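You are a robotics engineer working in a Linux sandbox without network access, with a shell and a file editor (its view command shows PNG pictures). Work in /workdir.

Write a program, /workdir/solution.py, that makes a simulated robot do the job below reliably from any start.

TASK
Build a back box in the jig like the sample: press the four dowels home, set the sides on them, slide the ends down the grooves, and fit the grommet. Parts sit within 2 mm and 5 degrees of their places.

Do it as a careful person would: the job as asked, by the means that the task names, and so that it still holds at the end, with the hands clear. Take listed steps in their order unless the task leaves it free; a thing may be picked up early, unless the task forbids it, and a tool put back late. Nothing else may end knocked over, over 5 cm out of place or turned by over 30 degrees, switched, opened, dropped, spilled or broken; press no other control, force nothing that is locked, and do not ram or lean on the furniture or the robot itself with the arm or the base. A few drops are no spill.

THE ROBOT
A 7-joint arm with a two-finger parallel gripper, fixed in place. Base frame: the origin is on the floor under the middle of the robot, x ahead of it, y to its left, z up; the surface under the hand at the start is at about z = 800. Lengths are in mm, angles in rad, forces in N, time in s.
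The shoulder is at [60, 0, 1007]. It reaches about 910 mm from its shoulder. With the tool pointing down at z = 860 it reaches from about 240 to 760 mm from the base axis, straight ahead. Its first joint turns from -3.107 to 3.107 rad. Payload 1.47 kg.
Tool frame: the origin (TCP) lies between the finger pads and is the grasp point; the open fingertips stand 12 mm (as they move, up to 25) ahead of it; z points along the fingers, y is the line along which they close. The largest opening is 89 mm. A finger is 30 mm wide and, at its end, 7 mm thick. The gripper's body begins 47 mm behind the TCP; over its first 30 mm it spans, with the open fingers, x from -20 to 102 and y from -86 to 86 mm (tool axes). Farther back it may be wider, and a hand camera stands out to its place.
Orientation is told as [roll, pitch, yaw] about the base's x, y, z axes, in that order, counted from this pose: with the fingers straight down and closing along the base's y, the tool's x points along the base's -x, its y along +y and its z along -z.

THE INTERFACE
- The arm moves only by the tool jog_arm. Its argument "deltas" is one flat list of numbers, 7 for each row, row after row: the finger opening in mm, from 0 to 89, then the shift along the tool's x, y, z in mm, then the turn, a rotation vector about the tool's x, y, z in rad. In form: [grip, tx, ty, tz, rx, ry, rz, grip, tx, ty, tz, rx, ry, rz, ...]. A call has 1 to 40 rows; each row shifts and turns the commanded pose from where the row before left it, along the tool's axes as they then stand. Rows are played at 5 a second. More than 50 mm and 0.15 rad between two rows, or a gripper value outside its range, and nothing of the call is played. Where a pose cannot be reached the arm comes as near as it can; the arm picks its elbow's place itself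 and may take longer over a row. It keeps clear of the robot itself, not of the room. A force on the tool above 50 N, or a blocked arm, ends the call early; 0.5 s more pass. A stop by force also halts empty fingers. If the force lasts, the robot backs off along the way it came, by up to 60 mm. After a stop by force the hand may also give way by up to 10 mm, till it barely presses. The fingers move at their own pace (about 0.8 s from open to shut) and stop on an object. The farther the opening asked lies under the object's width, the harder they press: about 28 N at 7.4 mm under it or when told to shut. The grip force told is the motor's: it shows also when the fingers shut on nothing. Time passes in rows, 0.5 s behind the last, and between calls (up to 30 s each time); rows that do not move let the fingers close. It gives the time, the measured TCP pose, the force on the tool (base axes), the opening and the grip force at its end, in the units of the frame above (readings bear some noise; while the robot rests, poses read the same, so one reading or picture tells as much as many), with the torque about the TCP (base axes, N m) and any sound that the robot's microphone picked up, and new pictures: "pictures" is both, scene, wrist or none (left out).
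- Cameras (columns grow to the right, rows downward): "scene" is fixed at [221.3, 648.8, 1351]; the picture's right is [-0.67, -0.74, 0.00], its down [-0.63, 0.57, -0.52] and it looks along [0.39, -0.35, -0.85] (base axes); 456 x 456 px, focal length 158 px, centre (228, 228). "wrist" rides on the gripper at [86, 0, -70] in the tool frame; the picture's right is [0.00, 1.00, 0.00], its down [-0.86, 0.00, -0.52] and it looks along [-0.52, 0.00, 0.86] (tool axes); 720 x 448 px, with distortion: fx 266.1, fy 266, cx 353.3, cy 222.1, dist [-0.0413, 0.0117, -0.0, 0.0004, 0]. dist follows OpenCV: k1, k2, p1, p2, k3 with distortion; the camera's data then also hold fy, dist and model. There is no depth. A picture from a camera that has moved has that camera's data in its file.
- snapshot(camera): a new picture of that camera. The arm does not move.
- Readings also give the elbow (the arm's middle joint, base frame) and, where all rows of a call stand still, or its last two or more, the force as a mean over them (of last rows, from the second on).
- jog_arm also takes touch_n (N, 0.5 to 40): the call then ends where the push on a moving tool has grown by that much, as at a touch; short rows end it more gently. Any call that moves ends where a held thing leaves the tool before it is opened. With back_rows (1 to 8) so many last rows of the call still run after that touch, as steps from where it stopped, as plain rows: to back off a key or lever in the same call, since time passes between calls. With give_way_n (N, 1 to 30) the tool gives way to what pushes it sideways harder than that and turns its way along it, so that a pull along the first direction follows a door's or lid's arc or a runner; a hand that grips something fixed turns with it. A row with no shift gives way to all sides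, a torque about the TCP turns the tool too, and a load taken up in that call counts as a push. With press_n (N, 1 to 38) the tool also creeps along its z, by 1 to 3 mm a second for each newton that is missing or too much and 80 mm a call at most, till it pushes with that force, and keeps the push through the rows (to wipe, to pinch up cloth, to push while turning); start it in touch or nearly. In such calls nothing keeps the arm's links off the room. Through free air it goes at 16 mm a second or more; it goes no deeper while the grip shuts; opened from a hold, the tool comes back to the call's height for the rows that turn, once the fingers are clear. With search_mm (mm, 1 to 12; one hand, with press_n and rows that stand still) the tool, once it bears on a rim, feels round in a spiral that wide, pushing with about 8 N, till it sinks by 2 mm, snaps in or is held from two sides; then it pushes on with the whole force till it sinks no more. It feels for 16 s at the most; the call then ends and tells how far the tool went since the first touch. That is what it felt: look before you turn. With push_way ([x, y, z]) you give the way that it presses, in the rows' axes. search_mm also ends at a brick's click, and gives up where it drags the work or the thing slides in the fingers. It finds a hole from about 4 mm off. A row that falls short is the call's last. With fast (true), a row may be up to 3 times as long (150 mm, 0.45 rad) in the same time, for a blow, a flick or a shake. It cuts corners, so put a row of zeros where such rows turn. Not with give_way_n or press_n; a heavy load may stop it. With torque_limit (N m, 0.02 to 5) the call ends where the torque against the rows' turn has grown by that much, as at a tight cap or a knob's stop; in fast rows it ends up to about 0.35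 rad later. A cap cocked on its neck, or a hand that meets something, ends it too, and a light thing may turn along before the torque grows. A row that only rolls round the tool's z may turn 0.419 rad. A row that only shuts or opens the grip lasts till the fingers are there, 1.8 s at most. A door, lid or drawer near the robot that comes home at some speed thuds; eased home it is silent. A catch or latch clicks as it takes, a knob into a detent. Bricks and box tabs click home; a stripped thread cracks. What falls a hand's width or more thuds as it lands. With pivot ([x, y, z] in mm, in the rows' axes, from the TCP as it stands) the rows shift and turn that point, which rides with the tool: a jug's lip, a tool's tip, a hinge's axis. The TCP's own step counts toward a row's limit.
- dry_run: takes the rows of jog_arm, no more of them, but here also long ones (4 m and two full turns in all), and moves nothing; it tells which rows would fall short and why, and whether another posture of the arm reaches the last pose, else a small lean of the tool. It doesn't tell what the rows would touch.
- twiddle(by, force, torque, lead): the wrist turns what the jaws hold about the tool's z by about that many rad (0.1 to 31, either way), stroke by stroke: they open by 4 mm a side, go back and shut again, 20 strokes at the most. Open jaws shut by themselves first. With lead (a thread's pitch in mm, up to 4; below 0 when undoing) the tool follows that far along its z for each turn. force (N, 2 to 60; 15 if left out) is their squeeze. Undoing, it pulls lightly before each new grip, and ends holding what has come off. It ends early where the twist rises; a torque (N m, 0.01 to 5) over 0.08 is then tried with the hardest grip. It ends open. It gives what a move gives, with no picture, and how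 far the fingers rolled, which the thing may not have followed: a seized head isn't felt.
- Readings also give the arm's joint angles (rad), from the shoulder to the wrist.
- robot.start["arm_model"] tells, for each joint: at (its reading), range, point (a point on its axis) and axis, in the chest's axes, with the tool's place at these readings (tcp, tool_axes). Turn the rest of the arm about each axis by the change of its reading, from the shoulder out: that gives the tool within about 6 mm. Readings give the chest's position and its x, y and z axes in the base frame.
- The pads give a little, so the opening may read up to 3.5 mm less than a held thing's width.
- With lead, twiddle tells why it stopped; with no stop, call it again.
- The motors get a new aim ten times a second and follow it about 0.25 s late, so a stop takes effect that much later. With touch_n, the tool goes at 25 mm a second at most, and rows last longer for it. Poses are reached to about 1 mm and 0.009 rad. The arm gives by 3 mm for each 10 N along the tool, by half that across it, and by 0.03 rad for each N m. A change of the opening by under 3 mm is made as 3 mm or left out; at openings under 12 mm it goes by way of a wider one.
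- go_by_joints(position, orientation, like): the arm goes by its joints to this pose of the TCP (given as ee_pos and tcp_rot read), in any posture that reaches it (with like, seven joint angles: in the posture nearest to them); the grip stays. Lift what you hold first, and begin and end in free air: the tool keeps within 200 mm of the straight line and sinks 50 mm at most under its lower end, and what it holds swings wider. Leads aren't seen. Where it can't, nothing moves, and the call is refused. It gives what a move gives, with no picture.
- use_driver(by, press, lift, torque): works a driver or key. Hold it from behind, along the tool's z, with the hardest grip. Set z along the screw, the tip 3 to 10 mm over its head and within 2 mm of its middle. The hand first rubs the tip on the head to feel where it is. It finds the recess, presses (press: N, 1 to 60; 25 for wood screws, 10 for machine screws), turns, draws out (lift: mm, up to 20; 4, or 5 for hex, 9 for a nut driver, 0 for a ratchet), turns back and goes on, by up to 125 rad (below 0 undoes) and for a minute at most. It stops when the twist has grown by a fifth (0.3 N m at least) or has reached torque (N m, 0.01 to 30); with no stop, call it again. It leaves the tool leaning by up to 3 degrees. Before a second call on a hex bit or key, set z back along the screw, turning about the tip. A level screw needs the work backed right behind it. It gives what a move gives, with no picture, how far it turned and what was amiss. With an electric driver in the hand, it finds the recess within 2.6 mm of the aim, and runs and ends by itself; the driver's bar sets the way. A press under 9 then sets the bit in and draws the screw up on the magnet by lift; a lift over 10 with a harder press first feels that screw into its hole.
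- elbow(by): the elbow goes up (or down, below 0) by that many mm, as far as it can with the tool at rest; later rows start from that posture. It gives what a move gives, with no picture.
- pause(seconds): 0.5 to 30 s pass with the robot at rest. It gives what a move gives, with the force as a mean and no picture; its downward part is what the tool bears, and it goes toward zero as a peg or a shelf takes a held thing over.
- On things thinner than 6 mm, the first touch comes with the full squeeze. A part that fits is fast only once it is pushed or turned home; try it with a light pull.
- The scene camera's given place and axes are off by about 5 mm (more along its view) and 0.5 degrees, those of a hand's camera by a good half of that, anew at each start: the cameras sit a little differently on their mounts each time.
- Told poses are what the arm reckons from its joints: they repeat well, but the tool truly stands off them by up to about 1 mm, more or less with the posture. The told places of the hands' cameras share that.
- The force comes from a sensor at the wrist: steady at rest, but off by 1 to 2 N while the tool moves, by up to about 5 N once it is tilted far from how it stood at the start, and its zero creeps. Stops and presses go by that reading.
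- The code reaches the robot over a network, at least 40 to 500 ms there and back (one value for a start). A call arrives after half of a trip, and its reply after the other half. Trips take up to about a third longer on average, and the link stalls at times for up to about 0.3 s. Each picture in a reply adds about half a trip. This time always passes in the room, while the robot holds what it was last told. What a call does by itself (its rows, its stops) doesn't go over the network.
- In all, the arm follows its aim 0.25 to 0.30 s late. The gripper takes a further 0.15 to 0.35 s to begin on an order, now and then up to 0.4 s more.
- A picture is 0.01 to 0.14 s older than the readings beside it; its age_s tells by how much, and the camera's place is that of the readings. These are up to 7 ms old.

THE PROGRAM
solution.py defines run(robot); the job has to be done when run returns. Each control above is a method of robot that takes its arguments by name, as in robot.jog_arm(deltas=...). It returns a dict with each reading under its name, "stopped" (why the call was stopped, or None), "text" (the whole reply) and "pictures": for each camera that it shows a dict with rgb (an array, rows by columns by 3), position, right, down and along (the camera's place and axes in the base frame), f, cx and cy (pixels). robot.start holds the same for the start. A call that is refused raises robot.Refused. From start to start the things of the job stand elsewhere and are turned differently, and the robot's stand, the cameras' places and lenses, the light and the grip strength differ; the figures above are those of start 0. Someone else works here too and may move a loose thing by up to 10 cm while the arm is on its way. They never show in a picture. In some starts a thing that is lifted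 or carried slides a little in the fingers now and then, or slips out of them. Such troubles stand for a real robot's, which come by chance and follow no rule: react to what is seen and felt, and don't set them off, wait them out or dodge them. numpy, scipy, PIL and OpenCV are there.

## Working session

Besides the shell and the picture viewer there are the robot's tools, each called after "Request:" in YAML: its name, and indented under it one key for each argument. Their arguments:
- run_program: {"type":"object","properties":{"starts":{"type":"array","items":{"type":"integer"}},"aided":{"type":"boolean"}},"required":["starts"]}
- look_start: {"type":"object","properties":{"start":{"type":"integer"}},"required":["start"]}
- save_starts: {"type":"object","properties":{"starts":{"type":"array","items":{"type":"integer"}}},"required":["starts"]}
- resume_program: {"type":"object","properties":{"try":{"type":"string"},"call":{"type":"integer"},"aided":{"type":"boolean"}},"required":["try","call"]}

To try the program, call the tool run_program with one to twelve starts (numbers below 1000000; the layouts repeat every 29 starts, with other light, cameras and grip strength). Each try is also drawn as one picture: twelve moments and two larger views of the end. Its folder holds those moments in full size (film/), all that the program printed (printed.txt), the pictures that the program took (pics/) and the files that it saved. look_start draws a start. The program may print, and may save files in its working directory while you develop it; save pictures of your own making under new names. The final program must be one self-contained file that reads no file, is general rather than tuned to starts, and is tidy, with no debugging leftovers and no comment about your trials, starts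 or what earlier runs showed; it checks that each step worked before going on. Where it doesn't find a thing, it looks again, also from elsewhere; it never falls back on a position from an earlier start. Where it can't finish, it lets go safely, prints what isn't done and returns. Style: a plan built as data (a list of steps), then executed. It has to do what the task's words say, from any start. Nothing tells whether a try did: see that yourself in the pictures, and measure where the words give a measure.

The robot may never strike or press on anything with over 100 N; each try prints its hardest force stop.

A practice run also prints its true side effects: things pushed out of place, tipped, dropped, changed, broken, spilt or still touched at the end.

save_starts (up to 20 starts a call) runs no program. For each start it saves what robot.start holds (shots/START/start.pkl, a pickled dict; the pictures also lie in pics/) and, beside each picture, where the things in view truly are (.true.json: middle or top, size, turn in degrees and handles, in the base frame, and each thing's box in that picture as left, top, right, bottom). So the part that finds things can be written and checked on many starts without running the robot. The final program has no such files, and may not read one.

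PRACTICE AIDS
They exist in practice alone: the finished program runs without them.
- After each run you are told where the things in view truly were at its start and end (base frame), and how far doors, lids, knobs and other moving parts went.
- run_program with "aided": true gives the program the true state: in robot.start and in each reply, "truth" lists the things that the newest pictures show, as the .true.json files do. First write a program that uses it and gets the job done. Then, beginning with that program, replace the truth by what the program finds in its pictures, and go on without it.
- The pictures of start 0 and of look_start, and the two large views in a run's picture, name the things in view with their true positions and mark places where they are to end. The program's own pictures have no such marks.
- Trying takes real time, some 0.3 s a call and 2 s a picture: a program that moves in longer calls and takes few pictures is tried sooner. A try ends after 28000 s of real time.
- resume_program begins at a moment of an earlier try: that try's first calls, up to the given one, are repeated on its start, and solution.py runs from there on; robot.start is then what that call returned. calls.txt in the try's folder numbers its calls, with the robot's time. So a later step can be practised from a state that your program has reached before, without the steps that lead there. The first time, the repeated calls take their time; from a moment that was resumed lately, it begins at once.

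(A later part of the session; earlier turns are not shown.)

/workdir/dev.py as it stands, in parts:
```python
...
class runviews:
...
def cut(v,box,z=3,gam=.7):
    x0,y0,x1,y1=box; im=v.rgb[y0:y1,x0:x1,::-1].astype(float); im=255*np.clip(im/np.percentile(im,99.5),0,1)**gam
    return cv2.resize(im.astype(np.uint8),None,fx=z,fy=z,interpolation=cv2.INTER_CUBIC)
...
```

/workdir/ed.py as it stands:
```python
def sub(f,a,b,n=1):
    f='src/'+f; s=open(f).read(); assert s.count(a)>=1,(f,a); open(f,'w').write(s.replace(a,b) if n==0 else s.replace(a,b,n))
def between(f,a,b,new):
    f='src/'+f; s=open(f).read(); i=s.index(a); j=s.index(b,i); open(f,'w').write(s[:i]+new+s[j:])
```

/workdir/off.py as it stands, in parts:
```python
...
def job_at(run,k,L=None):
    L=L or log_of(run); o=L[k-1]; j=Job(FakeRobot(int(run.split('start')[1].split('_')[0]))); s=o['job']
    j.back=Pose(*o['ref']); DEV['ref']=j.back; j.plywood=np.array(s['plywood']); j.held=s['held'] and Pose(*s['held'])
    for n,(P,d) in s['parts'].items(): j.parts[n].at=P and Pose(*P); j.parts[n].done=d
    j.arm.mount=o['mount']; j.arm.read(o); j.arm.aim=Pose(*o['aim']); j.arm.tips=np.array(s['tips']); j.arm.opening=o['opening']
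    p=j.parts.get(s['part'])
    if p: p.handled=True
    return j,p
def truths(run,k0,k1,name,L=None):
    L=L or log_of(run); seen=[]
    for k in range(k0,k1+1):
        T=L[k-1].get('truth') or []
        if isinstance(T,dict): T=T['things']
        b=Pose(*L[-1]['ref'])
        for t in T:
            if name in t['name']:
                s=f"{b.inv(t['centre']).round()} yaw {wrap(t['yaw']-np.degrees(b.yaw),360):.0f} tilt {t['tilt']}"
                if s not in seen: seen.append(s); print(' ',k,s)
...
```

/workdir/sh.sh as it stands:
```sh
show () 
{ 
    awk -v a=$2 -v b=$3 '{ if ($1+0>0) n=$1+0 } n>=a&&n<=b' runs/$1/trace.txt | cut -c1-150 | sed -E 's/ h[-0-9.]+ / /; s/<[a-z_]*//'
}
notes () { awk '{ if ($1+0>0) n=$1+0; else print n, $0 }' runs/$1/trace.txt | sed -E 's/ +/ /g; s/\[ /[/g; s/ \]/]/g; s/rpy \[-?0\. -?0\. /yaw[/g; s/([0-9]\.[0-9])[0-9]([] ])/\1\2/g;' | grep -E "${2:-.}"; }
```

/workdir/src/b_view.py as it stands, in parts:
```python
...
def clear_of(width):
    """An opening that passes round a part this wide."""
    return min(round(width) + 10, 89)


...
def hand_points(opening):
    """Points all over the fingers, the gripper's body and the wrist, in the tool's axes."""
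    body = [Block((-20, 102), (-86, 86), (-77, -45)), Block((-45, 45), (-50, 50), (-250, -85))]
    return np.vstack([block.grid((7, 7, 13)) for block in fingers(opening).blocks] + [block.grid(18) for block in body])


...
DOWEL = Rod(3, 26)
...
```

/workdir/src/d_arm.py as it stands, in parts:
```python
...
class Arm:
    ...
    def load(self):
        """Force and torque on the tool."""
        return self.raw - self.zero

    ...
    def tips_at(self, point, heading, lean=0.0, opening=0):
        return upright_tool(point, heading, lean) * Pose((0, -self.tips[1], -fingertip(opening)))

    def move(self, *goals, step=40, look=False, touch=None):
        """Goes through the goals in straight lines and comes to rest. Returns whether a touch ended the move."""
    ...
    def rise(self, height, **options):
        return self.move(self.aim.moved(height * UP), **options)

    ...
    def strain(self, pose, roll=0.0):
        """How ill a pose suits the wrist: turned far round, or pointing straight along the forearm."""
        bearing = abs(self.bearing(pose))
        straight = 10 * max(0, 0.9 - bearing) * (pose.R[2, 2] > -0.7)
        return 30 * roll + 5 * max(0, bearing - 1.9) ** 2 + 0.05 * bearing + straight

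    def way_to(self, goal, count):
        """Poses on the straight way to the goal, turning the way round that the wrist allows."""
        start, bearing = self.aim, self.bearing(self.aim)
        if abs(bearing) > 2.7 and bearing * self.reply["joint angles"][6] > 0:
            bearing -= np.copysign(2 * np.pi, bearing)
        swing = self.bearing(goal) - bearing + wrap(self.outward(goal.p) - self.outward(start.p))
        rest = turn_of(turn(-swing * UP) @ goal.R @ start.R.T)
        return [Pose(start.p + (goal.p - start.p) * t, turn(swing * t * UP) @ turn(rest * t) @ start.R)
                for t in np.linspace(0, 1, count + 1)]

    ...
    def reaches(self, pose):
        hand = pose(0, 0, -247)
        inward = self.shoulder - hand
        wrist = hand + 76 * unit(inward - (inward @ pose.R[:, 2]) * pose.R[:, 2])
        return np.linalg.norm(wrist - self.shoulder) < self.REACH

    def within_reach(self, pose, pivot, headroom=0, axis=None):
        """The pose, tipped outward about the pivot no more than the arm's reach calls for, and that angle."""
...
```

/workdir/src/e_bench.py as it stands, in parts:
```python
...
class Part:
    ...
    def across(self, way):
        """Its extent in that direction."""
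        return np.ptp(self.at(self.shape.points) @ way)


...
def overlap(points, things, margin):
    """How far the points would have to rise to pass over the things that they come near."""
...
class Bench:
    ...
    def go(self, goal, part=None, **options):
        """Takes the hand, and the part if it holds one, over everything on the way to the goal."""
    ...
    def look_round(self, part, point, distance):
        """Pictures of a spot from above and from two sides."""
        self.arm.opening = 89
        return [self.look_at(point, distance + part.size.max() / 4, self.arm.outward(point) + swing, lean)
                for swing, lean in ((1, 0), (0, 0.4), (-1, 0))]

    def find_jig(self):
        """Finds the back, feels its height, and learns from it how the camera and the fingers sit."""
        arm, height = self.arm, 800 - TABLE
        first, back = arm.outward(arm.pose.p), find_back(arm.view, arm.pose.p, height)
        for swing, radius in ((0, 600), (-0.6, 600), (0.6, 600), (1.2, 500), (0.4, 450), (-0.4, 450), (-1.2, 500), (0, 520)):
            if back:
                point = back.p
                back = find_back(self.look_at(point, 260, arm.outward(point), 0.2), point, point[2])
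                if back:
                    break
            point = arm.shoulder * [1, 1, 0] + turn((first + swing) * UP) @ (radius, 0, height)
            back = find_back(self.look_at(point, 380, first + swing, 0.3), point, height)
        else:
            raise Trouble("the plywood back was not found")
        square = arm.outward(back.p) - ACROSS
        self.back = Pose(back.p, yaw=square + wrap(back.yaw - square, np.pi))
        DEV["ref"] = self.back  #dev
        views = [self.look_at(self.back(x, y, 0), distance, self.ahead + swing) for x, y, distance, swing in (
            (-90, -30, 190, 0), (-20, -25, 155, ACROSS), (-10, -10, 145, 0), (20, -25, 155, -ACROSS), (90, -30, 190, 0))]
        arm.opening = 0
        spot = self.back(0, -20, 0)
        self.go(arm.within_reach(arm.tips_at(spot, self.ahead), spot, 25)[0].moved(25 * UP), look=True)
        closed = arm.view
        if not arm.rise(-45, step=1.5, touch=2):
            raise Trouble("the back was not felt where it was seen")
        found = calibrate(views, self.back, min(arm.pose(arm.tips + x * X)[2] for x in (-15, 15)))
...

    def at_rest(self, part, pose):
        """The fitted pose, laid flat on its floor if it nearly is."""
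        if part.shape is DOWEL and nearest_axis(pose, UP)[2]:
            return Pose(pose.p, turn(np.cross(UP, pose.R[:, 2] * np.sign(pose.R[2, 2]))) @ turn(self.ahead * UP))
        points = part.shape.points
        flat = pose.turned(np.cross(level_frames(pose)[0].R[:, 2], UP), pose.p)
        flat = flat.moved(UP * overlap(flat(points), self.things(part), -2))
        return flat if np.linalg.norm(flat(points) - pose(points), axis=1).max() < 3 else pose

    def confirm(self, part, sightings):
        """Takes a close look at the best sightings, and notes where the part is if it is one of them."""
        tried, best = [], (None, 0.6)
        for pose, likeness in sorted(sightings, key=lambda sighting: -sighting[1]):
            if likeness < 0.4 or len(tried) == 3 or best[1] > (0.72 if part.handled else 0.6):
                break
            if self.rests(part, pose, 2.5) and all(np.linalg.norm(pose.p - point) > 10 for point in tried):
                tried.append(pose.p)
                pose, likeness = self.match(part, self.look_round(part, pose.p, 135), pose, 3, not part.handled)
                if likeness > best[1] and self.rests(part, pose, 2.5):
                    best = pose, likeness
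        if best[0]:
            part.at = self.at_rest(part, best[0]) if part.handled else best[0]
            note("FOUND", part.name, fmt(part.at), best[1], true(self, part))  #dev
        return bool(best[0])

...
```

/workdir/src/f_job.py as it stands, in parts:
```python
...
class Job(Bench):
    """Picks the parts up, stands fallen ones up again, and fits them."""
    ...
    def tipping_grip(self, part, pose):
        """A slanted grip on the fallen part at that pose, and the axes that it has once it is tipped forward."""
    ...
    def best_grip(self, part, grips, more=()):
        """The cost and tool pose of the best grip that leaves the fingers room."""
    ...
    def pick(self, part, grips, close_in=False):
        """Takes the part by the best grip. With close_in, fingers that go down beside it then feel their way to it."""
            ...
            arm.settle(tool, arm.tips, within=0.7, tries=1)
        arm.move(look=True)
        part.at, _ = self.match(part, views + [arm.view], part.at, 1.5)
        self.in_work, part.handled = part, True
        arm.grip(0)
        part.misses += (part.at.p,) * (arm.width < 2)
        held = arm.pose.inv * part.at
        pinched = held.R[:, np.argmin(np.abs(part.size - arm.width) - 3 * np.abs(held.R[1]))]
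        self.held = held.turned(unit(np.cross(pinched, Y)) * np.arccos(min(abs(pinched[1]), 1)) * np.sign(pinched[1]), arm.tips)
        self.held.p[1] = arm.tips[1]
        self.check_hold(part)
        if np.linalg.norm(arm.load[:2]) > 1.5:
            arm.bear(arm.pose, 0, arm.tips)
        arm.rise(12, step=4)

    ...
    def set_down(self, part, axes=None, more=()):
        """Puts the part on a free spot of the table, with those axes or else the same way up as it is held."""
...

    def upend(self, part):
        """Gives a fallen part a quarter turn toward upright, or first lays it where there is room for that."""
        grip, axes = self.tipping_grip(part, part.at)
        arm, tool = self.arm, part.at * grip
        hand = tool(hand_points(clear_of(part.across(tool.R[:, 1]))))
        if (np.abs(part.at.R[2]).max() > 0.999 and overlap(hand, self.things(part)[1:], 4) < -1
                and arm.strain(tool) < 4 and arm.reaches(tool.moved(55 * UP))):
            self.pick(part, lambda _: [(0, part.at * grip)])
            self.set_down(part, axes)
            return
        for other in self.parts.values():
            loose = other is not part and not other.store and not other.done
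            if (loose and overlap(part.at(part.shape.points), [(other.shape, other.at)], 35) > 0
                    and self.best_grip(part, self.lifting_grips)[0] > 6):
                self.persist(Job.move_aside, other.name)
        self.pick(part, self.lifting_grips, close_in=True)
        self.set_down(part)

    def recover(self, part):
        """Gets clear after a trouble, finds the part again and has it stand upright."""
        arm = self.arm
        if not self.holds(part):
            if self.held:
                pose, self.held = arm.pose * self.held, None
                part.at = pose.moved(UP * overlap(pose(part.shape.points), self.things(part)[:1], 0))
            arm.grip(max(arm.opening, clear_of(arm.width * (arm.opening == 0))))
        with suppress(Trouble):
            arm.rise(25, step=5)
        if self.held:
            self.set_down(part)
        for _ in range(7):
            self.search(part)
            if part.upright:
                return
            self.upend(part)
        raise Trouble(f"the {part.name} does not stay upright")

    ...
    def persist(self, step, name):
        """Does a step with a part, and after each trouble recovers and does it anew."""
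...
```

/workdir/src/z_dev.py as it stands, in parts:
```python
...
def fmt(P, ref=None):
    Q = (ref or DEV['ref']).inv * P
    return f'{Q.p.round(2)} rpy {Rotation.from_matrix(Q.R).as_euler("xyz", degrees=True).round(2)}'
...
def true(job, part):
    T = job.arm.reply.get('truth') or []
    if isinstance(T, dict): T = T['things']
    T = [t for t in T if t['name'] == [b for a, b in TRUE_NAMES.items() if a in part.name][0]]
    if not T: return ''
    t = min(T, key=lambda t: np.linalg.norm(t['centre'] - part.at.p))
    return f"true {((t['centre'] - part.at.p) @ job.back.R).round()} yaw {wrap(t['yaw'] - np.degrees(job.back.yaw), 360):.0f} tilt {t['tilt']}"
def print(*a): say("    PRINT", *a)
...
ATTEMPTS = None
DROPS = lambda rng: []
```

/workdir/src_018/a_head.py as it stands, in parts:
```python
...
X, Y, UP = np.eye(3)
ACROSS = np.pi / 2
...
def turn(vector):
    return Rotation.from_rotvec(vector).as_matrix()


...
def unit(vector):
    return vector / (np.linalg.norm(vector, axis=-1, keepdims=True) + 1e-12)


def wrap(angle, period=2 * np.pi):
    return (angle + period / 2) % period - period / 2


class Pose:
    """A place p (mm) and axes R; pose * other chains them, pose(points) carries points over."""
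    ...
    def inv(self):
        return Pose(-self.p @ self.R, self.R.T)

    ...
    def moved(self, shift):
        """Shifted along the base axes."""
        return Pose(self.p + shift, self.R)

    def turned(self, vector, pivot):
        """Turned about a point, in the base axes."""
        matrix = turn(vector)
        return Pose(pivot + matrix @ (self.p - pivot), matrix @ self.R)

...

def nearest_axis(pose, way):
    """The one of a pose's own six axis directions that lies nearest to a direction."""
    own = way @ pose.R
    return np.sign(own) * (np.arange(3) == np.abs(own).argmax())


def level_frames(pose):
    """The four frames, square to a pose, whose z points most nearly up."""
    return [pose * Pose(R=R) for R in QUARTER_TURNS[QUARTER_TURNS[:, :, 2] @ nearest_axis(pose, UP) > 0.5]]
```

```bash
cd /workdir && cat > e1.py <<'E'
from ed import *
between('e_bench.py','    def at_rest(','    def confirm(','''    def at_rest(self, part, pose):
        """The fitted pose, laid flat on its floor unless something props it up."""
        points, things = part.shape.points, self.things(part)
        if part.shape is DOWEL:
            axis = pose.R[:, 2]
            if abs(axis[2]) > 0.7:
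                return Pose(pose.p, turn(np.cross(UP, axis * np.sign(axis[2]))) @ turn(self.ahead * UP))
            axis = axis * np.copysign(1, axis @ part.at.R[:, 2])
            level = unit(np.cross(UP, axis))
            pose = Pose(pose.p, np.array([np.cross(level, axis), level, axis]).T)
        flat = pose.turned(np.cross(level_frames(pose)[0].R[:, 2], UP), pose.p)
        flat = flat.turned(np.cross(level_frames(flat)[0].R[:, 2], UP), flat.p)
        flat = flat.moved(UP * overlap(flat(points), things, -2))
        free = flat.p[2] < pose.p[2] + 1 and overlap(flat(points), things, 3) < 1
        return flat if np.linalg.norm(flat(points) - pose(points), axis=1).max() < (7 if free else 2.5) else pose

''')
sub('e_bench.py','''        flat = pose.turned(np.cross(level_frames(pose)[0].R[:, 2], UP), pose.p)
        flat = flat.turned(np.cross(level_frames(flat)[0].R[:, 2], UP), flat.p)
''','''        flat = pose.turned(swing(level_frames(pose)[0].R[:, 2], UP), pose.p)
''')
sub('e_bench.py','turn(np.cross(UP, axis * np.sign(axis[2])))','turn(swing(UP, axis))')
sub('e_bench.py','self.arm.outward(point) + swing, lean)\n                for swing, lean in','self.arm.outward(point) + aside, lean)\n                for aside, lean in')
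sub('e_bench.py','for swing, radius in','for aside, radius in'); sub('e_bench.py','first + swing','first + aside',0); sub('e_bench.py','self.ahead + swing) for x, y, distance, swing in','self.ahead + aside) for x, y, distance, aside in')
sub('d_arm.py','swing = self.bearing','spin = self.bearing'); sub('d_arm.py','turn(-swing * UP)','turn(-spin * UP)'); sub('d_arm.py','turn(swing * t * UP)','turn(spin * t * UP)')
sub('a_head.py','def wrap(','''def swing(line, onto):
    """The least turn that lays one line along another."""
    return unit(np.cross(line, onto)) * np.copysign(np.arccos(min(abs(line @ onto), 1)), line @ onto)


def wrap(''')
sub('a_head.py','\n\n\n\ndef nearest_axis','\n\n\ndef nearest_axis')
sub('f_job.py','held.turned(unit(np.cross(pinched, Y)) * np.arccos(min(abs(pinched[1]), 1)) * np.sign(pinched[1]), arm.tips)','held.turned(swing(pinched, Y), arm.tips)')
between('f_job.py','    def upend(','    def recover(','''    def draw_near(self, part):
        """Hooks the fingertips behind a part that lies too far out to be gripped, and draws it toward the robot."""
        arm, outward = self.arm, self.arm.outward(part.at.p)
        frame = min(level_frames(part.at), key=lambda frame: abs(wrap(frame.yaw - outward)))
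        point = frame(part.across(frame.R[:, 0]) / 2 + 20, 0, -part.across(UP) / 2)
        tool = min((arm.tips_at(point, frame.yaw + side * ACROSS) for side in (-1, 1)), key=arm.strain)
        arm.opening = 0
        self.go(arm.within_reach(tool, point, 40)[0].moved(40 * UP))
        arm.rise(-42, step=2, touch=2)
        arm.rise(1)
        arm.move(arm.aim.moved(-80 * frame.R[:, 0] * [1, 1, 0]), step=3, touch=3)
        part.at = part.at.moved((arm.pose(arm.tips) - point + 12 * frame.R[:, 0]) * [1, 1, 0])
        arm.move(arm.aim.moved(8 * frame.R[:, 0] + 8 * UP), arm.aim.moved(8 * frame.R[:, 0] + 40 * UP), step=6)

    def upend(self, part):
        """Gives a fallen part a quarter turn toward upright, or else does what is needed first to get at it."""
        grip, axes = self.tipping_grip(part, part.at)
        arm, tool = self.arm, part.at * grip
        hand = tool(hand_points(clear_of(part.across(tool.R[:, 1]))))
        if (np.abs(part.at.R[2]).max() > 0.999 and overlap(hand, self.things(part)[1:], 4) < -1
                and arm.strain(tool) < 4 and arm.reaches(tool.moved(55 * UP))):
            self.pick(part, lambda _: [(0, part.at * grip)])
            return self.set_down(part, axes)
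        if self.best_grip(part, self.lifting_grips)[0] > 6:
            for other in self.parts.values():
                loose = other is not part and not other.store and not other.done and other.upright
                if loose and overlap(part.at(part.shape.points), [(other.shape, other.at)], 35) > 0:
                    return self.persist(Job.move_aside, other.name)
            if not arm.reaches(arm.tips_at(part.at.p + 60 * UP, 0)):
                return self.draw_near(part)
        self.pick(part, self.lifting_grips, close_in=True)
        return self.set_down(part)

''')
sub('z_dev.py','DROPS = lambda rng: []',"DROPS = lambda rng: [f'dowel {rng.integers(1, 5)}', ('far side', 'near side')[rng.integers(2)], ('plain end', 'notched end')[rng.integers(2)], 'grommet']")
E
python3 e1.py; sh build.sh; cat > t1.py <<'E'
from off import *
j,p=job_at('019_start3',287)
class R:
    Refused=ValueError
def mv(*g,**k):
    for q in g: print('move',fmt(q*Pose(j.arm.tips)),k); j.arm.aim=j.arm.pose=q
j.arm.move=mv; j.arm.robot=R; j.go=lambda g,*a,**k:mv(g); j.upend(p); print(fmt(p.at))
j,p=job_at('019_start3',125); print(fmt(j.at_rest(p,p.at)))
E
python3 t1.py
```

```text
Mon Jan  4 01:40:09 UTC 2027
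move [-275.97   55.64   24.  ] rpy [-157.93  -11.23   48.75] {}
move [-275.97   55.64  -18.  ] rpy [-157.93  -11.23   48.75] {'step': 2, 'touch': 2}
move [-275.97   55.64  -17.  ] rpy [-157.93  -11.23   48.75] {}
move [-213.85    5.23  -17.  ] rpy [-157.93  -11.23   48.75] {'step': 3, 'touch': 3}
move [-220.06   10.27   -9.  ] rpy [-157.93  -11.23   48.75] {'step': 6}
move [-220.06   10.27   23.  ] rpy [-157.93  -11.23   48.75] {'step': 6}
[-191.33  -13.04  -10.  ] rpy [  90.      0.   -129.06]
[-219.2 -116.9  -13. ] rpy [151.33  90.     0.  ]
```

Request:
run_program:
  starts: [3,31,38,41,43,45,50,51]
  aided: true

```text
start 3: the program ran to its end; ended at 1559 s after 508 calls; force stops 0; side effects: none; picture: runs/020_start3/film.png
truly, at the start (base frame, mm): grooved side middle [365.0, 461.0, 821.0], turned -47.0 degrees; grooved side middle [410.0, 677.0, 821.0], turned 161.0 degrees; plain end middle [668.0, 343.0, 825.0], turned -49.0 degrees; notched end middle [699.0, 306.0, 825.0], turned -49.0 degrees; cable grommet middle [698.0, 212.0, 813.0], turned 116.0 degrees; wooden dowel middle [437.0, 443.0, 817.0], turned -49.0 degrees; wooden dowel middle [457.0, 420.0, 817.0], turned -49.0 degrees; wooden dowel middle [476.0, 397.0, 817.0], turned -49.0 degrees; wooden dowel middle [496.0, 374.0, 817.0], turned -49.0 degrees
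truly, at the end (base frame, mm): grooved side middle [595.0, 518.0, 837.0], turned 131.0 degrees; grooved side middle [528.0, 461.0, 837.0], turned -50.0 degrees; plain end middle [504.0, 556.0, 837.0], turned -49.0 degrees; notched end middle [618.0, 422.0, 837.0], turned -49.0 degrees; cable grommet middle [619.0, 422.0, 844.0], turned 131.0 degrees; plywood back middle [561.0, 489.0, 811.0], turned -49.0 degrees; four-switch carton middle [622.0, 670.0, 815.0], turned 95.0 degrees; two-socket carton middle [617.0, 728.0, 815.0], turned 94.0 degrees; three-socket carton middle [714.0, 671.0, 829.0], turned -87.0 degrees; sample box middle [837.0, 430.0, 826.0], turned -49.0 degrees; two-socket carton middle [497.0, 810.0, 815.0], turned -85.0 degrees; two-socket carton middle [613.0, 787.0, 815.0], turned -85.0 degrees
truly, parts that move: shipping carton lid turns from 0 (shut) to 170 (open) degrees: -0 at the start, -0 to -0 on the way, -0 at the end

start 31: the program ran to its end; ended at 1346 s after 447 calls; force stops 0; side effects: none; picture: runs/020_start31/film.png
truly, at the start (base frame, mm): grooved side middle [199.0, 650.0, 821.0], turned 34.0 degrees; grooved side middle [105.0, 775.0, 821.0], turned -46.0 degrees; plain end middle [476.0, 440.0, 825.0], turned -39.0 degrees; notched end middle [513.0, 410.0, 825.0], turned -39.0 degrees; cable grommet middle [540.0, 320.0, 813.0], turned 67.0 degrees; plywood back middle [345.0, 566.0, 811.0], turned -39.0 degrees; sample box middle [627.0, 556.0, 826.0], turned -39.0 degrees
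truly, at the end (base frame, mm): grooved side middle [373.0, 600.0, 837.0], turned 141.0 degrees; grooved side middle [317.0, 531.0, 837.0], turned -39.0 degrees; plain end middle [277.0, 621.0, 837.0], turned -39.0 degrees; notched end middle [413.0, 510.0, 837.0], turned -39.0 degrees; cable grommet middle [413.0, 510.0, 844.0], turned 141.0 degrees; plywood back middle [345.0, 566.0, 811.0], turned -39.0 degrees; four-switch carton middle [372.0, 753.0, 815.0], turned 105.0 degrees; two-socket carton middle [357.0, 810.0, 815.0], turned 104.0 degrees; three-socket carton middle [463.0, 771.0, 829.0], turned -77.0 degrees; sample box middle [627.0, 556.0, 826.0], turned -39.0 degrees; two-socket carton middle [225.0, 870.0, 815.0], turned -75.0 degrees; two-socket carton middle [343.0, 868.0, 815.0], turned -75.0 degrees
truly, parts that move: shipping carton lid turns from 0 (shut) to 170 (open) degrees: -0 at the start, -0 to -0 on the way, -0 at the end

start 38: the program ran to its end; ended at 157 s after 31 calls; force stops 0; side effects: none; picture: runs/020_start38/film.png
truly, at the start (base frame, mm): grooved side middle [135.0, 581.0, 821.0], turned 51.0 degrees; grooved side middle [-21.0, 731.0, 821.0], turned 80.0 degrees; plain end middle [364.0, 356.0, 825.0], turned -47.0 degrees; notched end middle [396.0, 321.0, 825.0], turned -47.0 degrees; cable grommet middle [384.0, 583.0, 813.0], turned -67.0 degrees; wooden dowel middle [129.0, 446.0, 817.0], turned -47.0 degrees; wooden dowel middle [150.0, 424.0, 817.0], turned -47.0 degrees; wooden dowel middle [170.0, 402.0, 817.0], turned -47.0 degrees; wooden dowel middle [190.0, 380.0, 817.0], turned -47.0 degrees; plywood back middle [251.0, 498.0, 811.0], turned -47.0 degrees; four-switch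 carton middle [304.0, 680.0, 815.0], turned 97.0 degrees; sample box middle [529.0, 450.0, 826.0], turned -47.0 degrees
truly, at the end (base frame, mm): grooved side middle [135.0, 581.0, 821.0], turned 51.0 degrees; grooved side middle [-21.0, 731.0, 821.0], turned 80.0 degrees; plain end middle [364.0, 356.0, 825.0], turned -47.0 degrees; notched end middle [396.0, 321.0, 825.0], turned -47.0 degrees; wooden dowel middle [129.0, 446.0, 817.0], turned -47.0 degrees; wooden dowel middle [150.0, 424.0, 817.0], turned -47.0 degrees; wooden dowel middle [170.0, 402.0, 817.0], turned -47.0 degrees; wooden dowel middle [190.0, 380.0, 817.0], turned -47.0 degrees; plywood back middle [251.0, 498.0, 811.0], turned -47.0 degrees; four-switch carton middle [304.0, 680.0, 815.0], turned 97.0 degrees; two-socket carton middle [297.0, 739.0, 815.0], turned 97.0 degrees; three-socket carton middle [396.0, 686.0, 829.0], turned -85.0 degrees; sample box middle [529.0, 450.0, 826.0], turned -47.0 degrees; two-socket carton middle [174.0, 816.0, 815.0], turned -83.0 degrees; two-socket carton middle [290.0, 798.0, 815.0], turned -83.0 degrees
truly, parts that move: shipping carton lid turns from 0 (shut) to 170 (open) degrees: -0 at the start, -0 to -0 on the way, -0 at the end

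start 41: the program ran to its end; ended at 1581 s after 522 calls; force stops 0; side effects: none; picture: runs/020_start41/film.png
truly, at the start (base frame, mm): grooved side middle [257.0, 588.0, 821.0], turned 55.0 degrees; grooved side middle [144.0, 714.0, 821.0], turned 41.0 degrees; plain end middle [532.0, 399.0, 825.0], turned -40.0 degrees; notched end middle [569.0, 368.0, 825.0], turned -40.0 degrees; cable grommet middle [392.0, 349.0, 813.0], turned -125.0 degrees; wooden dowel middle [289.0, 461.0, 817.0], turned -40.0 degrees; wooden dowel middle [312.0, 441.0, 817.0], turned -40.0 degrees; wooden dowel middle [335.0, 422.0, 817.0], turned -40.0 degrees; wooden dowel middle [357.0, 403.0, 817.0], turned -40.0 degrees; plywood back middle [404.0, 527.0, 811.0], turned -40.0 degrees
truly, at the end (base frame, mm): grooved side middle [432.0, 561.0, 837.0], turned 140.0 degrees; grooved side middle [376.0, 494.0, 837.0], turned -40.0 degrees; plain end middle [336.0, 584.0, 837.0], turned -40.0 degrees; notched end middle [471.0, 471.0, 837.0], turned -40.0 degrees; cable grommet middle [471.0, 471.0, 844.0], turned -40.0 degrees; plywood back middle [404.0, 527.0, 811.0], turned -40.0 degrees; four-switch carton middle [434.0, 714.0, 815.0], turned 104.0 degrees; two-socket carton middle [420.0, 772.0, 815.0], turned 103.0 degrees; three-socket carton middle [525.0, 731.0, 829.0], turned -78.0 degrees; sample box middle [685.0, 512.0, 826.0], turned -40.0 degrees; two-socket carton middle [288.0, 833.0, 815.0], turned -76.0 degrees; two-socket carton middle [406.0, 829.0, 815.0], turned -76.0 degrees
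truly, parts that move: shipping carton lid turns from 0 (shut) to 170 (open) degrees: -0 at the start, -0 to -0 on the way, -0 at the end

start 43: the program ran to its end; ended at 1721 s after 559 calls; force stops 1, the hardest at 50 N; side effects: none; picture: runs/020_start43/film.png
truly, at the start (base frame, mm): grooved side middle [301.0, 625.0, 821.0], turned -137.0 degrees; grooved side middle [202.0, 729.0, 821.0], turned -33.0 degrees; plain end middle [532.0, 388.0, 825.0], turned -47.0 degrees; notched end middle [565.0, 352.0, 825.0], turned -47.0 degrees; cable grommet middle [656.0, 339.0, 813.0], turned 121.0 degrees; wooden dowel middle [298.0, 479.0, 817.0], turned -47.0 degrees; wooden dowel middle [339.0, 435.0, 817.0], turned -47.0 degrees; wooden dowel middle [359.0, 413.0, 817.0], turned -47.0 degrees
truly, at the end (base frame, mm): grooved side middle [452.0, 560.0, 837.0], turned 133.0 degrees; grooved side middle [388.0, 500.0, 837.0], turned -47.0 degrees; plain end middle [360.0, 595.0, 837.0], turned -47.0 degrees; notched end middle [480.0, 466.0, 837.0], turned 133.0 degrees; cable grommet middle [479.0, 466.0, 844.0], turned -47.0 degrees; plywood back middle [420.0, 530.0, 811.0], turned -47.0 degrees; four-switch carton middle [474.0, 713.0, 815.0], turned 97.0 degrees; two-socket carton middle [467.0, 771.0, 815.0], turned 96.0 degrees; three-socket carton middle [566.0, 718.0, 829.0], turned -85.0 degrees; sample box middle [698.0, 481.0, 826.0], turned -47.0 degrees; two-socket carton middle [344.0, 848.0, 815.0], turned -83.0 degrees; two-socket carton middle [460.0, 830.0, 815.0], turned -83.0 degrees
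truly, parts that move: shipping carton lid turns from 0 (shut) to 170 (open) degrees: -0 at the start, -0 to -0 on the way, -0 at the end

start 45: the program ran to its end; ended at 1423 s after 450 calls; force stops 0; side effects: none; picture: runs/020_start45/film.png
truly, at the start (base frame, mm): grooved side middle [450.0, 544.0, 821.0], turned -136.0 degrees; grooved side middle [317.0, 666.0, 821.0], turned 44.0 degrees; plain end middle [685.0, 293.0, 825.0], turned -49.0 degrees; notched end middle [717.0, 257.0, 825.0], turned -49.0 degrees; cable grommet middle [697.0, 168.0, 813.0], turned 129.0 degrees; wooden dowel middle [453.0, 390.0, 817.0], turned -49.0 degrees; wooden dowel middle [473.0, 368.0, 817.0], turned -49.0 degrees; wooden dowel middle [493.0, 345.0, 817.0], turned -49.0 degrees; wooden dowel middle [513.0, 323.0, 817.0], turned -49.0 degrees
truly, at the end (base frame, mm): grooved side middle [610.0, 468.0, 837.0], turned 132.0 degrees; grooved side middle [544.0, 410.0, 837.0], turned -49.0 degrees; plain end middle [518.0, 505.0, 837.0], turned -49.0 degrees; notched end middle [636.0, 374.0, 837.0], turned -49.0 degrees; cable grommet middle [635.0, 373.0, 844.0], turned 131.0 degrees; plywood back middle [577.0, 439.0, 811.0], turned -49.0 degrees; four-switch carton middle [635.0, 619.0, 815.0], turned 95.0 degrees; two-socket carton middle [629.0, 678.0, 815.0], turned 95.0 degrees; three-socket carton middle [728.0, 622.0, 829.0], turned -87.0 degrees; sample box middle [853.0, 382.0, 826.0], turned -49.0 degrees; two-socket carton middle [509.0, 758.0, 815.0], turned -85.0 degrees; two-socket carton middle [625.0, 737.0, 815.0], turned -85.0 degrees
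truly, parts that move: shipping carton lid turns from 0 (shut) to 170 (open) degrees: -0 at the start, -0 to -0 on the way, -0 at the end

start 50: the program ran to its end; ended at 1322 s after 453 calls; force stops 1, the hardest at 55 N; side effects: none; picture: runs/020_start50/film.png
truly, at the start (base frame, mm): grooved side middle [218.0, 685.0, 821.0], turned -155.0 degrees; grooved side middle [325.0, 555.0, 821.0], turned 141.0 degrees; plain end middle [547.0, 448.0, 825.0], turned -43.0 degrees; notched end middle [582.0, 415.0, 825.0], turned -43.0 degrees; cable grommet middle [617.0, 332.0, 813.0], turned 70.0 degrees
truly, at the end (base frame, mm): grooved side middle [394.0, 550.0, 837.0], turned -43.0 degrees; grooved side middle [455.0, 615.0, 837.0], turned 137.0 degrees; plain end middle [360.0, 642.0, 837.0], turned -43.0 degrees; notched end middle [489.0, 523.0, 837.0], turned -43.0 degrees; cable grommet middle [489.0, 523.0, 844.0], turned -43.0 degrees; plywood back middle [425.0, 583.0, 811.0], turned -43.0 degrees; four-switch carton middle [464.0, 768.0, 815.0], turned 101.0 degrees; two-socket carton middle [453.0, 826.0, 815.0], turned 101.0 degrees; three-socket carton middle [556.0, 780.0, 829.0], turned -81.0 degrees; sample box middle [705.0, 553.0, 826.0], turned -43.0 degrees; two-socket carton middle [325.0, 894.0, 815.0], turned -79.0 degrees; two-socket carton middle [442.0, 884.0, 815.0], turned -79.0 degrees
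truly, parts that move: shipping carton lid turns from 0 (shut) to 170 (open) degrees: -0 at the start, -0 to -0 on the way, -0 at the end

start 51: the program ran to its end; ended at 1116 s after 416 calls; force stops 1, the hardest at 52 N; side effects: none; picture: runs/020_start51/film.png
truly, at the start (base frame, mm): grooved side middle [331.0, 621.0, 821.0], turned 24.0 degrees; grooved side middle [293.0, 716.0, 821.0], turned 23.0 degrees; plain end middle [612.0, 390.0, 825.0], turned -49.0 degrees; notched end middle [644.0, 353.0, 825.0], turned -49.0 degrees; cable grommet middle [642.0, 255.0, 813.0], turned -173.0 degrees; wooden dowel middle [381.0, 489.0, 817.0], turned -49.0 degrees; wooden dowel middle [401.0, 466.0, 817.0], turned -49.0 degrees; wooden dowel middle [421.0, 443.0, 817.0], turned -49.0 degrees; wooden dowel middle [440.0, 421.0, 817.0], turned -49.0 degrees; plywood back middle [505.0, 536.0, 811.0], turned -49.0 degrees
truly, at the end (base frame, mm): grooved side middle [539.0, 565.0, 837.0], turned 131.0 degrees; grooved side middle [472.0, 507.0, 837.0], turned -49.0 degrees; plain end middle [448.0, 602.0, 837.0], turned -49.0 degrees; notched end middle [563.0, 469.0, 837.0], turned -49.0 degrees; cable grommet middle [563.0, 469.0, 844.0], turned -49.0 degrees; plywood back middle [505.0, 536.0, 811.0], turned -49.0 degrees; four-switch carton middle [565.0, 716.0, 815.0], turned 95.0 degrees; two-socket carton middle [560.0, 775.0, 815.0], turned 94.0 degrees; three-socket carton middle [657.0, 718.0, 829.0], turned -87.0 degrees; sample box middle [781.0, 477.0, 826.0], turned -49.0 degrees; two-socket carton middle [440.0, 856.0, 815.0], turned -85.0 degrees; two-socket carton middle [555.0, 834.0, 815.0], turned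 -85.0 degrees
truly, parts that move: shipping carton lid turns from 0 (shut) to 170 (open) degrees: -0 at the start, -0 to -0 on the way, -0 at the end
```

```bash
cd /workdir && . ./sh.sh; python3 rec.py '020_*' '.' | sed -E 's/ spot\([^)]*\)/ S/g; s/ [rpy]-?0\b//g; s/ e[01] / /g' | cut -c1-420; echo; notes 020_start45 final; notes 020_start38 'FOUND|match grommet' | awk '$(NF-1)>0.5 || /FOUND/' | head -8;  grep -h UNW runs/020*/trace.txt
```

```text
3 dowel 4: 128:!drop 142:F(23,-93,-13 r-61 p90)0.71 t90 g2.4 S 159:F(123,-136,-13 r31 p90)0.80 t90 g0.0 S 177:F(119,-135,-2 p-1 y90)0.86 t0 g0.0
3 near side: 247:!drop 255:F(-171,-25,-10 r90 y-74)0.83 t90 g0.9 S 273:F(-200,-135,-10 r90 y-180)0.88 t90 g0.0 S 292:F(-159,-116,84 r120 p90)0.85 t90 g0.0 S 311:F(-181,-136,5)0.77 t0 g0.1
3 notched end: 368:!drop 376:F(209,-12,2 r90 y98)0.75 t90 g0.9 S 394:F(-321,-113,-12 r90 y90)0.87 t90 g0.0 S 412:F(-300,-115,5 y120)0.94 t0 g0.1
3 grommet: 441:!drop 449:F(143,-31,-2 r79 p-90)0.82 t90 g1.0 S 466:F(140,-135,-2 r30 p-90)0.81 t90 g0.0 S 483:F(140,-134,-2 y45)0.86 t0 g0.1
31 dowel 1: 29:!drop 37:F(-53,-36,12 p1 y90)0.73 e2 t0 g0.0
31 far side: 200:!drop 208:F(-166,-28,5 y74)0.94 t0 g0.1
31 notched end: 285:!drop 293:F(146,-3,-4 r65 y90)0.93 t65 g1.8 S 311:F(-140,-114,-12 r90 y-45)0.93 t90 g0.0 S 331:F(-162,-115,5 y75)0.86 e2 t0 g0.0
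31 grommet: 360:!drop 368:F(129,-2,-3 r-120 p-1 y-100)0.78 t119 g1.0 S 395:F(181,-135,-9 r-90 y-135)0.67 t90 g0.0 S 419:F(200,-134,-2 y165)0.84 t0 g0.1
41 dowel 3: 97:!drop 107:F(-48,-101,-13 r-133 p90)0.81 t90 g2.1 S 131:F(160,-135,-13 r31 p90)0.77 t90 g0.0 S 151:F(181,-134,-4 r1 p1 y90)0.84 e2 t0 g0.0
41 near side: 256:!drop 264:F(-353,-22,-10 r-90 y89)0.81 t90 g0.0 S 284:F(-101,-135,84 r120 p90)0.79 t90 g0.0 S 305:F(-201,-135,5)0.82 t0 g0.1
41 notched end: 356:!drop 364:F(136,11,-12 r90 y88)0.84 t90 g1.8 S 385:F(-140,-116,-12 r90 y-60)0.88 t90 g0.0 S 408:F(-181,-134,5 y30)0.80 t0 g0.1
41 grommet: 436:!drop 447:F(113,-107,-9 r90 y-68)0.65 t90 g0.6 S 470:F(140,-135,-9 r90 y-60)0.62 t90 g0.0 UNW S 494:F(141,-135,-2 y-45)0.82 t0 g0.1 UNW
43 dowel 4: 128:!drop 136:F(9,-130,-1 r-48 p90)0.82 t90 g0.0 S 154:F(119,-134,-3 r1 y90)0.89 t0 g0.0
43 near side: 226:!drop 240:F(-21,-15,6 r-90 y180)0.72 t90 g0.9 S 259:F(-180,-136,-10 r-90 y180)0.86 t90 g0.0 S 281:F(101,-135,84 r-135 p-90)0.81 t90 g0.3 S 306:F(121,-134,84 r15 p90)0.71 t90 g0.0 S UNW 327:F(180,-134,5)0.78 e2 t0 g0.1
43 notched end: 385:!drop 393:F(229,-14,9 y90)0.83 t0 g0.0 400:!stopped in row 18: 409:F(138,-4,-12 r-90 y89)0.85 t90 g1.8 S 427:F(-140,-115,-12 r-90 y135)0.79 t90 g0.0 S 445:F(-161,-115,5 y-105)0.82 t0 g0.0
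43 grommet: 475:!drop 486:F(191,95,-9 r90 y126)0.72 t90 g2.0 S 511:F(160,-135,-9 r90 y60)0.72 t90 g0.0 S 530:F(200,-134,-2 y-15)0.75 t0 g0.1
45 dowel 3: 98:!drop 107:F(-87,-113,-13 r-152 p90)0.92 t90 g0.2 S 124:F(120,-134,-13 r30 p90)0.88 t90 g0.0 S 142:F(119,-132,-4 r1 p-1 y90)0.86 t0 g0.0
45 near side: 243:!drop 251:F(-258,-20,-10 r-90 y78)0.86 t90 g0.0 S 272:F(-281,-114,84 r15 p90)0.89 t90 g0.0 S 289:F(-260,-134,5)0.80 t0 g0.1
45 notched end: 342:!drop 350:F(143,-2,5 y88)0.85 t0 g6.0
45 grommet: 380:!drop 388:F(192,-55,5 r-90 y88)0.64 t90 g0.6 S 406:F(220,-135,-9 r-90 y105)0.68 t90 g0.0 S 424:F(180,-135,-2 y135)0.83 t0 g0.1
50 dowel 3: 104:!drop 119:F(-14,-103,-6 p54 y-75)0.67 e37 t0 g9.7 g2.3 S 137:F(-14,-103,-7 p50 y-77)0.74 t55 g1.8 S 158:F(-139,-135,-13 r-2 p90)0.90 t90 g0.0 S 176:F(-121,-134,-3 y90)0.78 t0 g0.0
50 far side: 250:!drop 258:F(55,33,17 r54 y147)0.89 t55 g4.3 S 267:!stopped in row 8:  275:F(201,-134,5)0.82 t0 g2.3
50 plain end: 332:!drop 340:F(181,-15,10 y90)0.84 t0 g0.1
50 grommet: 400:!drop 408:F(244,-122,-9 r90 y-50)0.68 t90 g0.0 S 425:F(219,-137,-2 y-16)0.87 t0 g0.1
51 dowel 2: 65:!drop 73:F(52,-86,-13 r89 p90)0.82 t90 g0.1 S 90:F(120,-136,-13 r31 p90)0.85 t90 g0.0 S 109:F(120,-134,-2 p-1 y90)0.95 t180 g0.2
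51 near side: 242:!drop 250:F(-256,-42,5 y67)0.78 t0 g0.7
51 notched end: 308:!drop 316:F(122,-3,5 y90)0.88 t0 g0.0
51 grommet: 346:!drop 354:F(308,-54,-9 r90 y-165)0.74 t90 g0.6 S 371:F(281,-135,-9 r90 y-89)0.69 t90 g0.0 S 390:F(240,-134,-2)0.74 t0 g0.1

448 final [0.1 0.0 -0.3] rpy [0.1 0.1 0.3] 0.88
448 final [-0.1 0.0 -0.4] rpy [0.1 -0.1 0.2] 0.88
448 final [-0.0 1.0 -1.3] rpy [1.1 -0.0 0.3] 0.9
448 final [0.8 -1.2 -1.0] rpy [-3.0 -0.2 0.0] 0.86
448 final [0.8 -0.3 -1.0] rpy [-0.6 0.1 -0.3] 0.8
15 FOUND far side [-356.1 -41.0 5.] yaw[127.1] 0.8 true [0. 1. 1.] yaw 127 tilt 0
18 FOUND near side [-139.6 -29.0 5.] yaw[97.7] 0.9 true [-0. 0. 1.] yaw 98 tilt 0
18 match grommet [28.5 155.1 -2.5] yaw[69.6] 0.7 0.96
18 match grommet [28.5 155.1 -2.5] yaw[69.5] 0.8 0.96
    UNWOUND -0.29 0.41 0.27 [0.775, 0.824, -0.005, 0.911, 0.0, 1.136, 1.639]
    UNWOUND 1.96 2.13 0.48 [0.745, -0.115, 0.042, 2.0, 0.007, 1.258, 1.037]
    UNWOUND 1.94 2.12 0.48 [0.742, -0.11, 0.042, 1.977, 0.005, 1.283, 1.042]
    UNWOUND 1.01 1.39 2.38 [0.576, -0.112, 0.091, 1.96, 0.009, 1.295, 1.484]
```

```bash
cd /workdir && . ./sh.sh; show 020_start38 18 31 | awk '!/match/ || $(NF-1)>0.4' | cut -c1-110 | head -30
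```

```text
18 travel [-142.0 -36.0 103.3] a[-0.1 -0.3 0.0] z[0.1 0.2] F[0.4 0.2 -0.2] T[0.02 0.08 -0.01] w 88.4   PIC
    match near side [-139.68  -29.03    5.  ] rpy [ 0.   0.  97.7] 0.9 1.0
    FOUND near side [-139.68  -29.03    5.  ] rpy [ 0.   0.  97.7] 0.9 true [-0.  0.  1.] yaw 98 tilt 0
    match grommet [-182.82  144.29   -2.5 ] rpy [  0.     0.   135.93] 0.46 0.16
    match grommet [-307.81  101.05   -2.5 ] rpy [  0.     0.   152.95] 0.57 0.06
    match grommet [-118.17   46.78   -2.5 ] rpy [ 0.    0.   85.45] 0.57 0.0
    match grommet [ 28.54 155.12  -2.5 ] rpy [ 0.    0.   69.64] 0.79 0.96
    match grommet [ 26.93 150.56  -2.5 ] rpy [ 0.    0.   69.81] 0.45 0.87
    match grommet [ 28.54 155.12  -2.5 ] rpy [ 0.    0.   69.59] 0.81 0.96
19 travel [54.1 148.2 56.9] a[0.0 0.1 -0.5] z[0.0 0.1] F[0.1 0.4 -0.4] T[-0.06 0.04 -0.01] w 88.4   PIC
20 travel [43.3 110.3 41.3] a[-0.2 -0.2 0.2] z[-6.9 21.0] F[0.1 -0.0 -0.6] T[0.07 -0.01 -0.03] w 88.4   PIC
21 travel [12.1 134.3 56.9] a[-0.4 0.3 -0.5] z[0.2 0.1] F[0.2 0.1 -0.6] T[-0.04 0.03 -0.01] w 88.4   PIC
22 travel [-371.3 -115.6 217.4] a[-0.6 1.2 0.1] z[-2.0 20.8] F[0.2 -0.0 -0.2] T[0.01 0.07 0.01] w 88.4   PIC
23 travel [-180.2 -110.5 218.3] a[0.2 0.9 0.0] z[0.1 20.0] F[0.3 -0.0 -0.6] T[0.01 0.02 0.00] w 88.4   PIC
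24 travel [19.6 -89.0 218.1] a[0.4 -0.6 0.2] z[-0.2 19.6] F[0.4 -0.2 -0.6] T[0.09 0.02 0.00] w 88.4   PIC
25 travel [199.7 -110.3 218.1] a[0.3 0.7 0.2] z[-0.2 19.6] F[0.6 -0.2 -0.6] T[0.06 0.02 0.00] w 88.4   PIC
    match grommet [-307.97  100.58   -2.5 ] rpy [  0.    0.  148.4] 0.49 0.13
    match grommet [-129.36 -164.2    -2.5 ] rpy [  0.    0.  176.4] 0.44 0.0
    match grommet [-93.62 105.42  -2.5 ] rpy [ 0.    0.   47.19] 0.51 0.01
    match grommet [  39.71 -194.19   -2.5 ] rpy [  0.    0.  100.4] 0.46 0.94
    match grommet [  54.6  -194.25   -2.5 ] rpy [  0.   0. 100.] 0.48 0.86
    match grommet [ 228.84 -194.54   -2.5 ] rpy [  0.     0.   101.24] 0.52 0.94
    match grommet [ 213.43 -166.07   -2.5 ] rpy [  0.     0.   179.94] 0.52 0.13
26 travel [251.4 -208.9 56.9] a[0.0 0.4 -0.5] z[0.3 0.0] F[0.2 0.1 -0.8] T[0.03 0.00 0.01] w 88.4   PIC
27 travel [251.3 -208.9 56.6] a[0.1 0.3 0.0] z[0.3 -0.0] F[0.4 -0.1 -0.6] T[0.02 0.06 0.01] w 88.4   
    ELBOW -0.9 [1.077, -0.621, -0.41, 2.843, -0.307, 0.902, -0.834] t of reach, approached as far as the arm c
28 travel [228.8 -241.1 62.0] a[0.0 0.0 0.0] z[-0.5 22.3] F[0.4 0.2 -0.6] T[0.04 0.06 0.02] w 88.4   PIC
    PRINT Stopped: out of reach
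29 grip [229.2 -241.3 61.9] a[-0.4 0.1 0.1] z[-0.4 22.2] F[0.4 0.2 -0.5] T[0.03 0.06 0.02] w 88.4   
30 travel [229.1 -241.2 61.9] a[-0.4 0.1 0.1] z[-0.4 22.2] F[0.3 0.4 -0.4] T[-0.00 0.04 0.01] w 88.4   
```

```bash
cd /workdir && cat > t1.py <<'E'
from off import *
truths('020_start38',1,31,'grommet'); print(); truths('017_start38',1,260,'grommet')
V=runviews('020_start38'); cv2.imwrite('v/nf.png',np.hstack([cut(V[k],(60,0,660,400),.85) for k in (20,24)]))
E
python3 t1.py
```

```text
  1 [ 29. 155.  -2.] yaw -20 tilt 0
  19 [ 70. 216.  -2.] yaw -24 tilt 0Traceback (most recent call last):
  File "/workdir/t1.py", line 2, in <module>
    truths('020_start38',1,31,'grommet'); print(); truths('017_start38',1,260,'grommet')
    ~~~~~~^^^^^^^^^^^^^^^^^^^^^^^^^^^^^^
  File "/workdir/off.py", line 18, in truths
    T=L[k-1].get('truth') or []
      ~^^^^^
IndexError: list index out of range
```

View /workdir/v/nf.png

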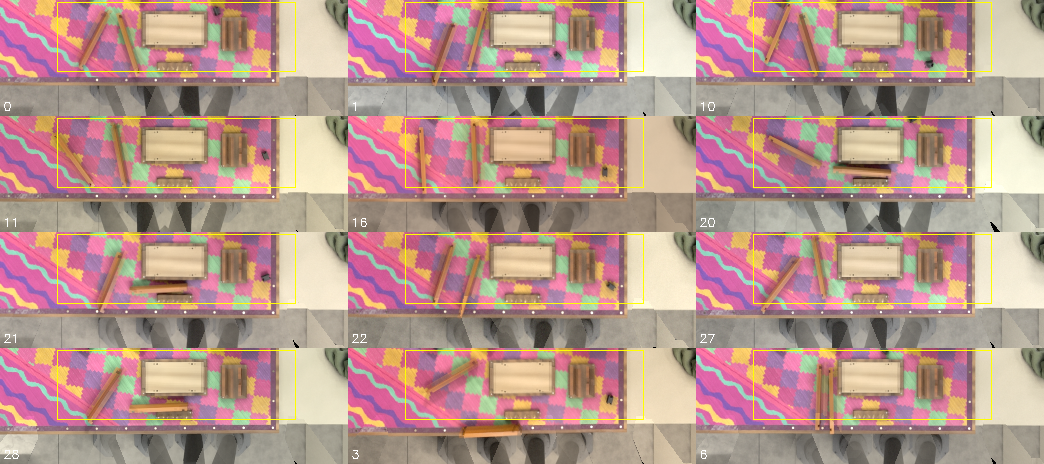

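```bash
cd /workdir && sed -i 's/1,31,/1,30,/' t1.py && cat >> t1.py <<'E'
for n in range(29):
    B=G=None
    for f in sorted(glob.glob(f'shots/{n}/pics/*true.json')):
        d=json.load(open(f)); d=d['things'] if isinstance(d,dict) else d
        for t in d:
            if 'plain end' in t['name']: B=Pose(t['centre'],yaw=np.radians(t['yaw']))*Pose((-181,15,0))
            if 'grommet' in t['name']: G=t['centre']
    if B and G: print(n,B.inv(G)[:2].round(),end=' ')
E
python3 t1.py
```

```text
  1 [ 29. 155.  -2.] yaw -20 tilt 0
  19 [ 70. 216.  -2.] yaw -24 tilt 0Traceback (most recent call last):
  File "/workdir/t1.py", line 2, in <module>
    truths('020_start38',1,30,'grommet'); print(); truths('017_start38',1,260,'grommet')
    ~~~~~~^^^^^^^^^^^^^^^^^^^^^^^^^^^^^^
  File "/workdir/off.py", line 18, in truths
    T=L[k-1].get('truth') or []
      ~^^^^^
IndexError: list index out of range
```

View /workdir/v/nf.png

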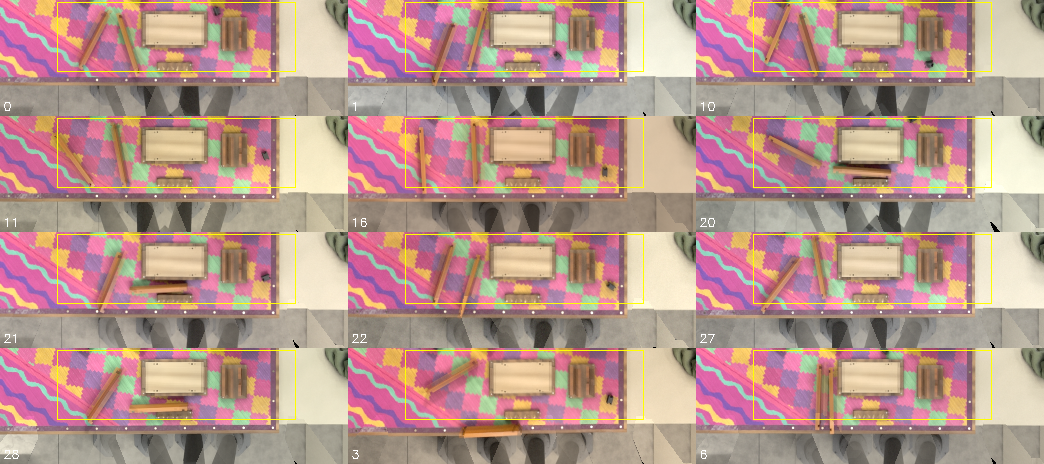

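```bash
cd /workdir && sed -i 's/for k in range(k0,k1+1):/for k in range(k0,min(k1,len(L))+1):/' off.py && sed -i "s#v/nf.png#v/moved.png#" t1.py && python3 t1.py
```

```text
  1 [ 29. 155.  -2.] yaw -20 tilt 0
  19 [ 70. 216.  -2.] yaw -24 tilt 0

  1 [ 29. 155.  -2.] yaw -20 tilt 0
0 [145.  61.] 1 [119. -87.] 2 [306. -68.] 3 [300. -78.] 4 [ 106. -110.] 5 [126. -84.] 6 [49. 91.] 7 [ 278. -126.] 8 [83. 97.] 9 [ 29. 154.] 10 [ 203. -113.] 11 [310. -32.] 12 [ 106. -143.] 13 [ 115. -123.] 14 [301.  42.] 15 [290.  29.] 16 [283. -88.] 17 [ 141. -149.] 18 [130. -95.] 19 [ 322. -108.] 20 [145.  90.] 21 [311. -52.] 22 [303. -81.] 23 [240.  80.] 24 [113.  94.] 25 [ 159. -147.] 26 [ 68. -77.] 27 [ 91. 127.] 28 [ 70. 148.] 
```

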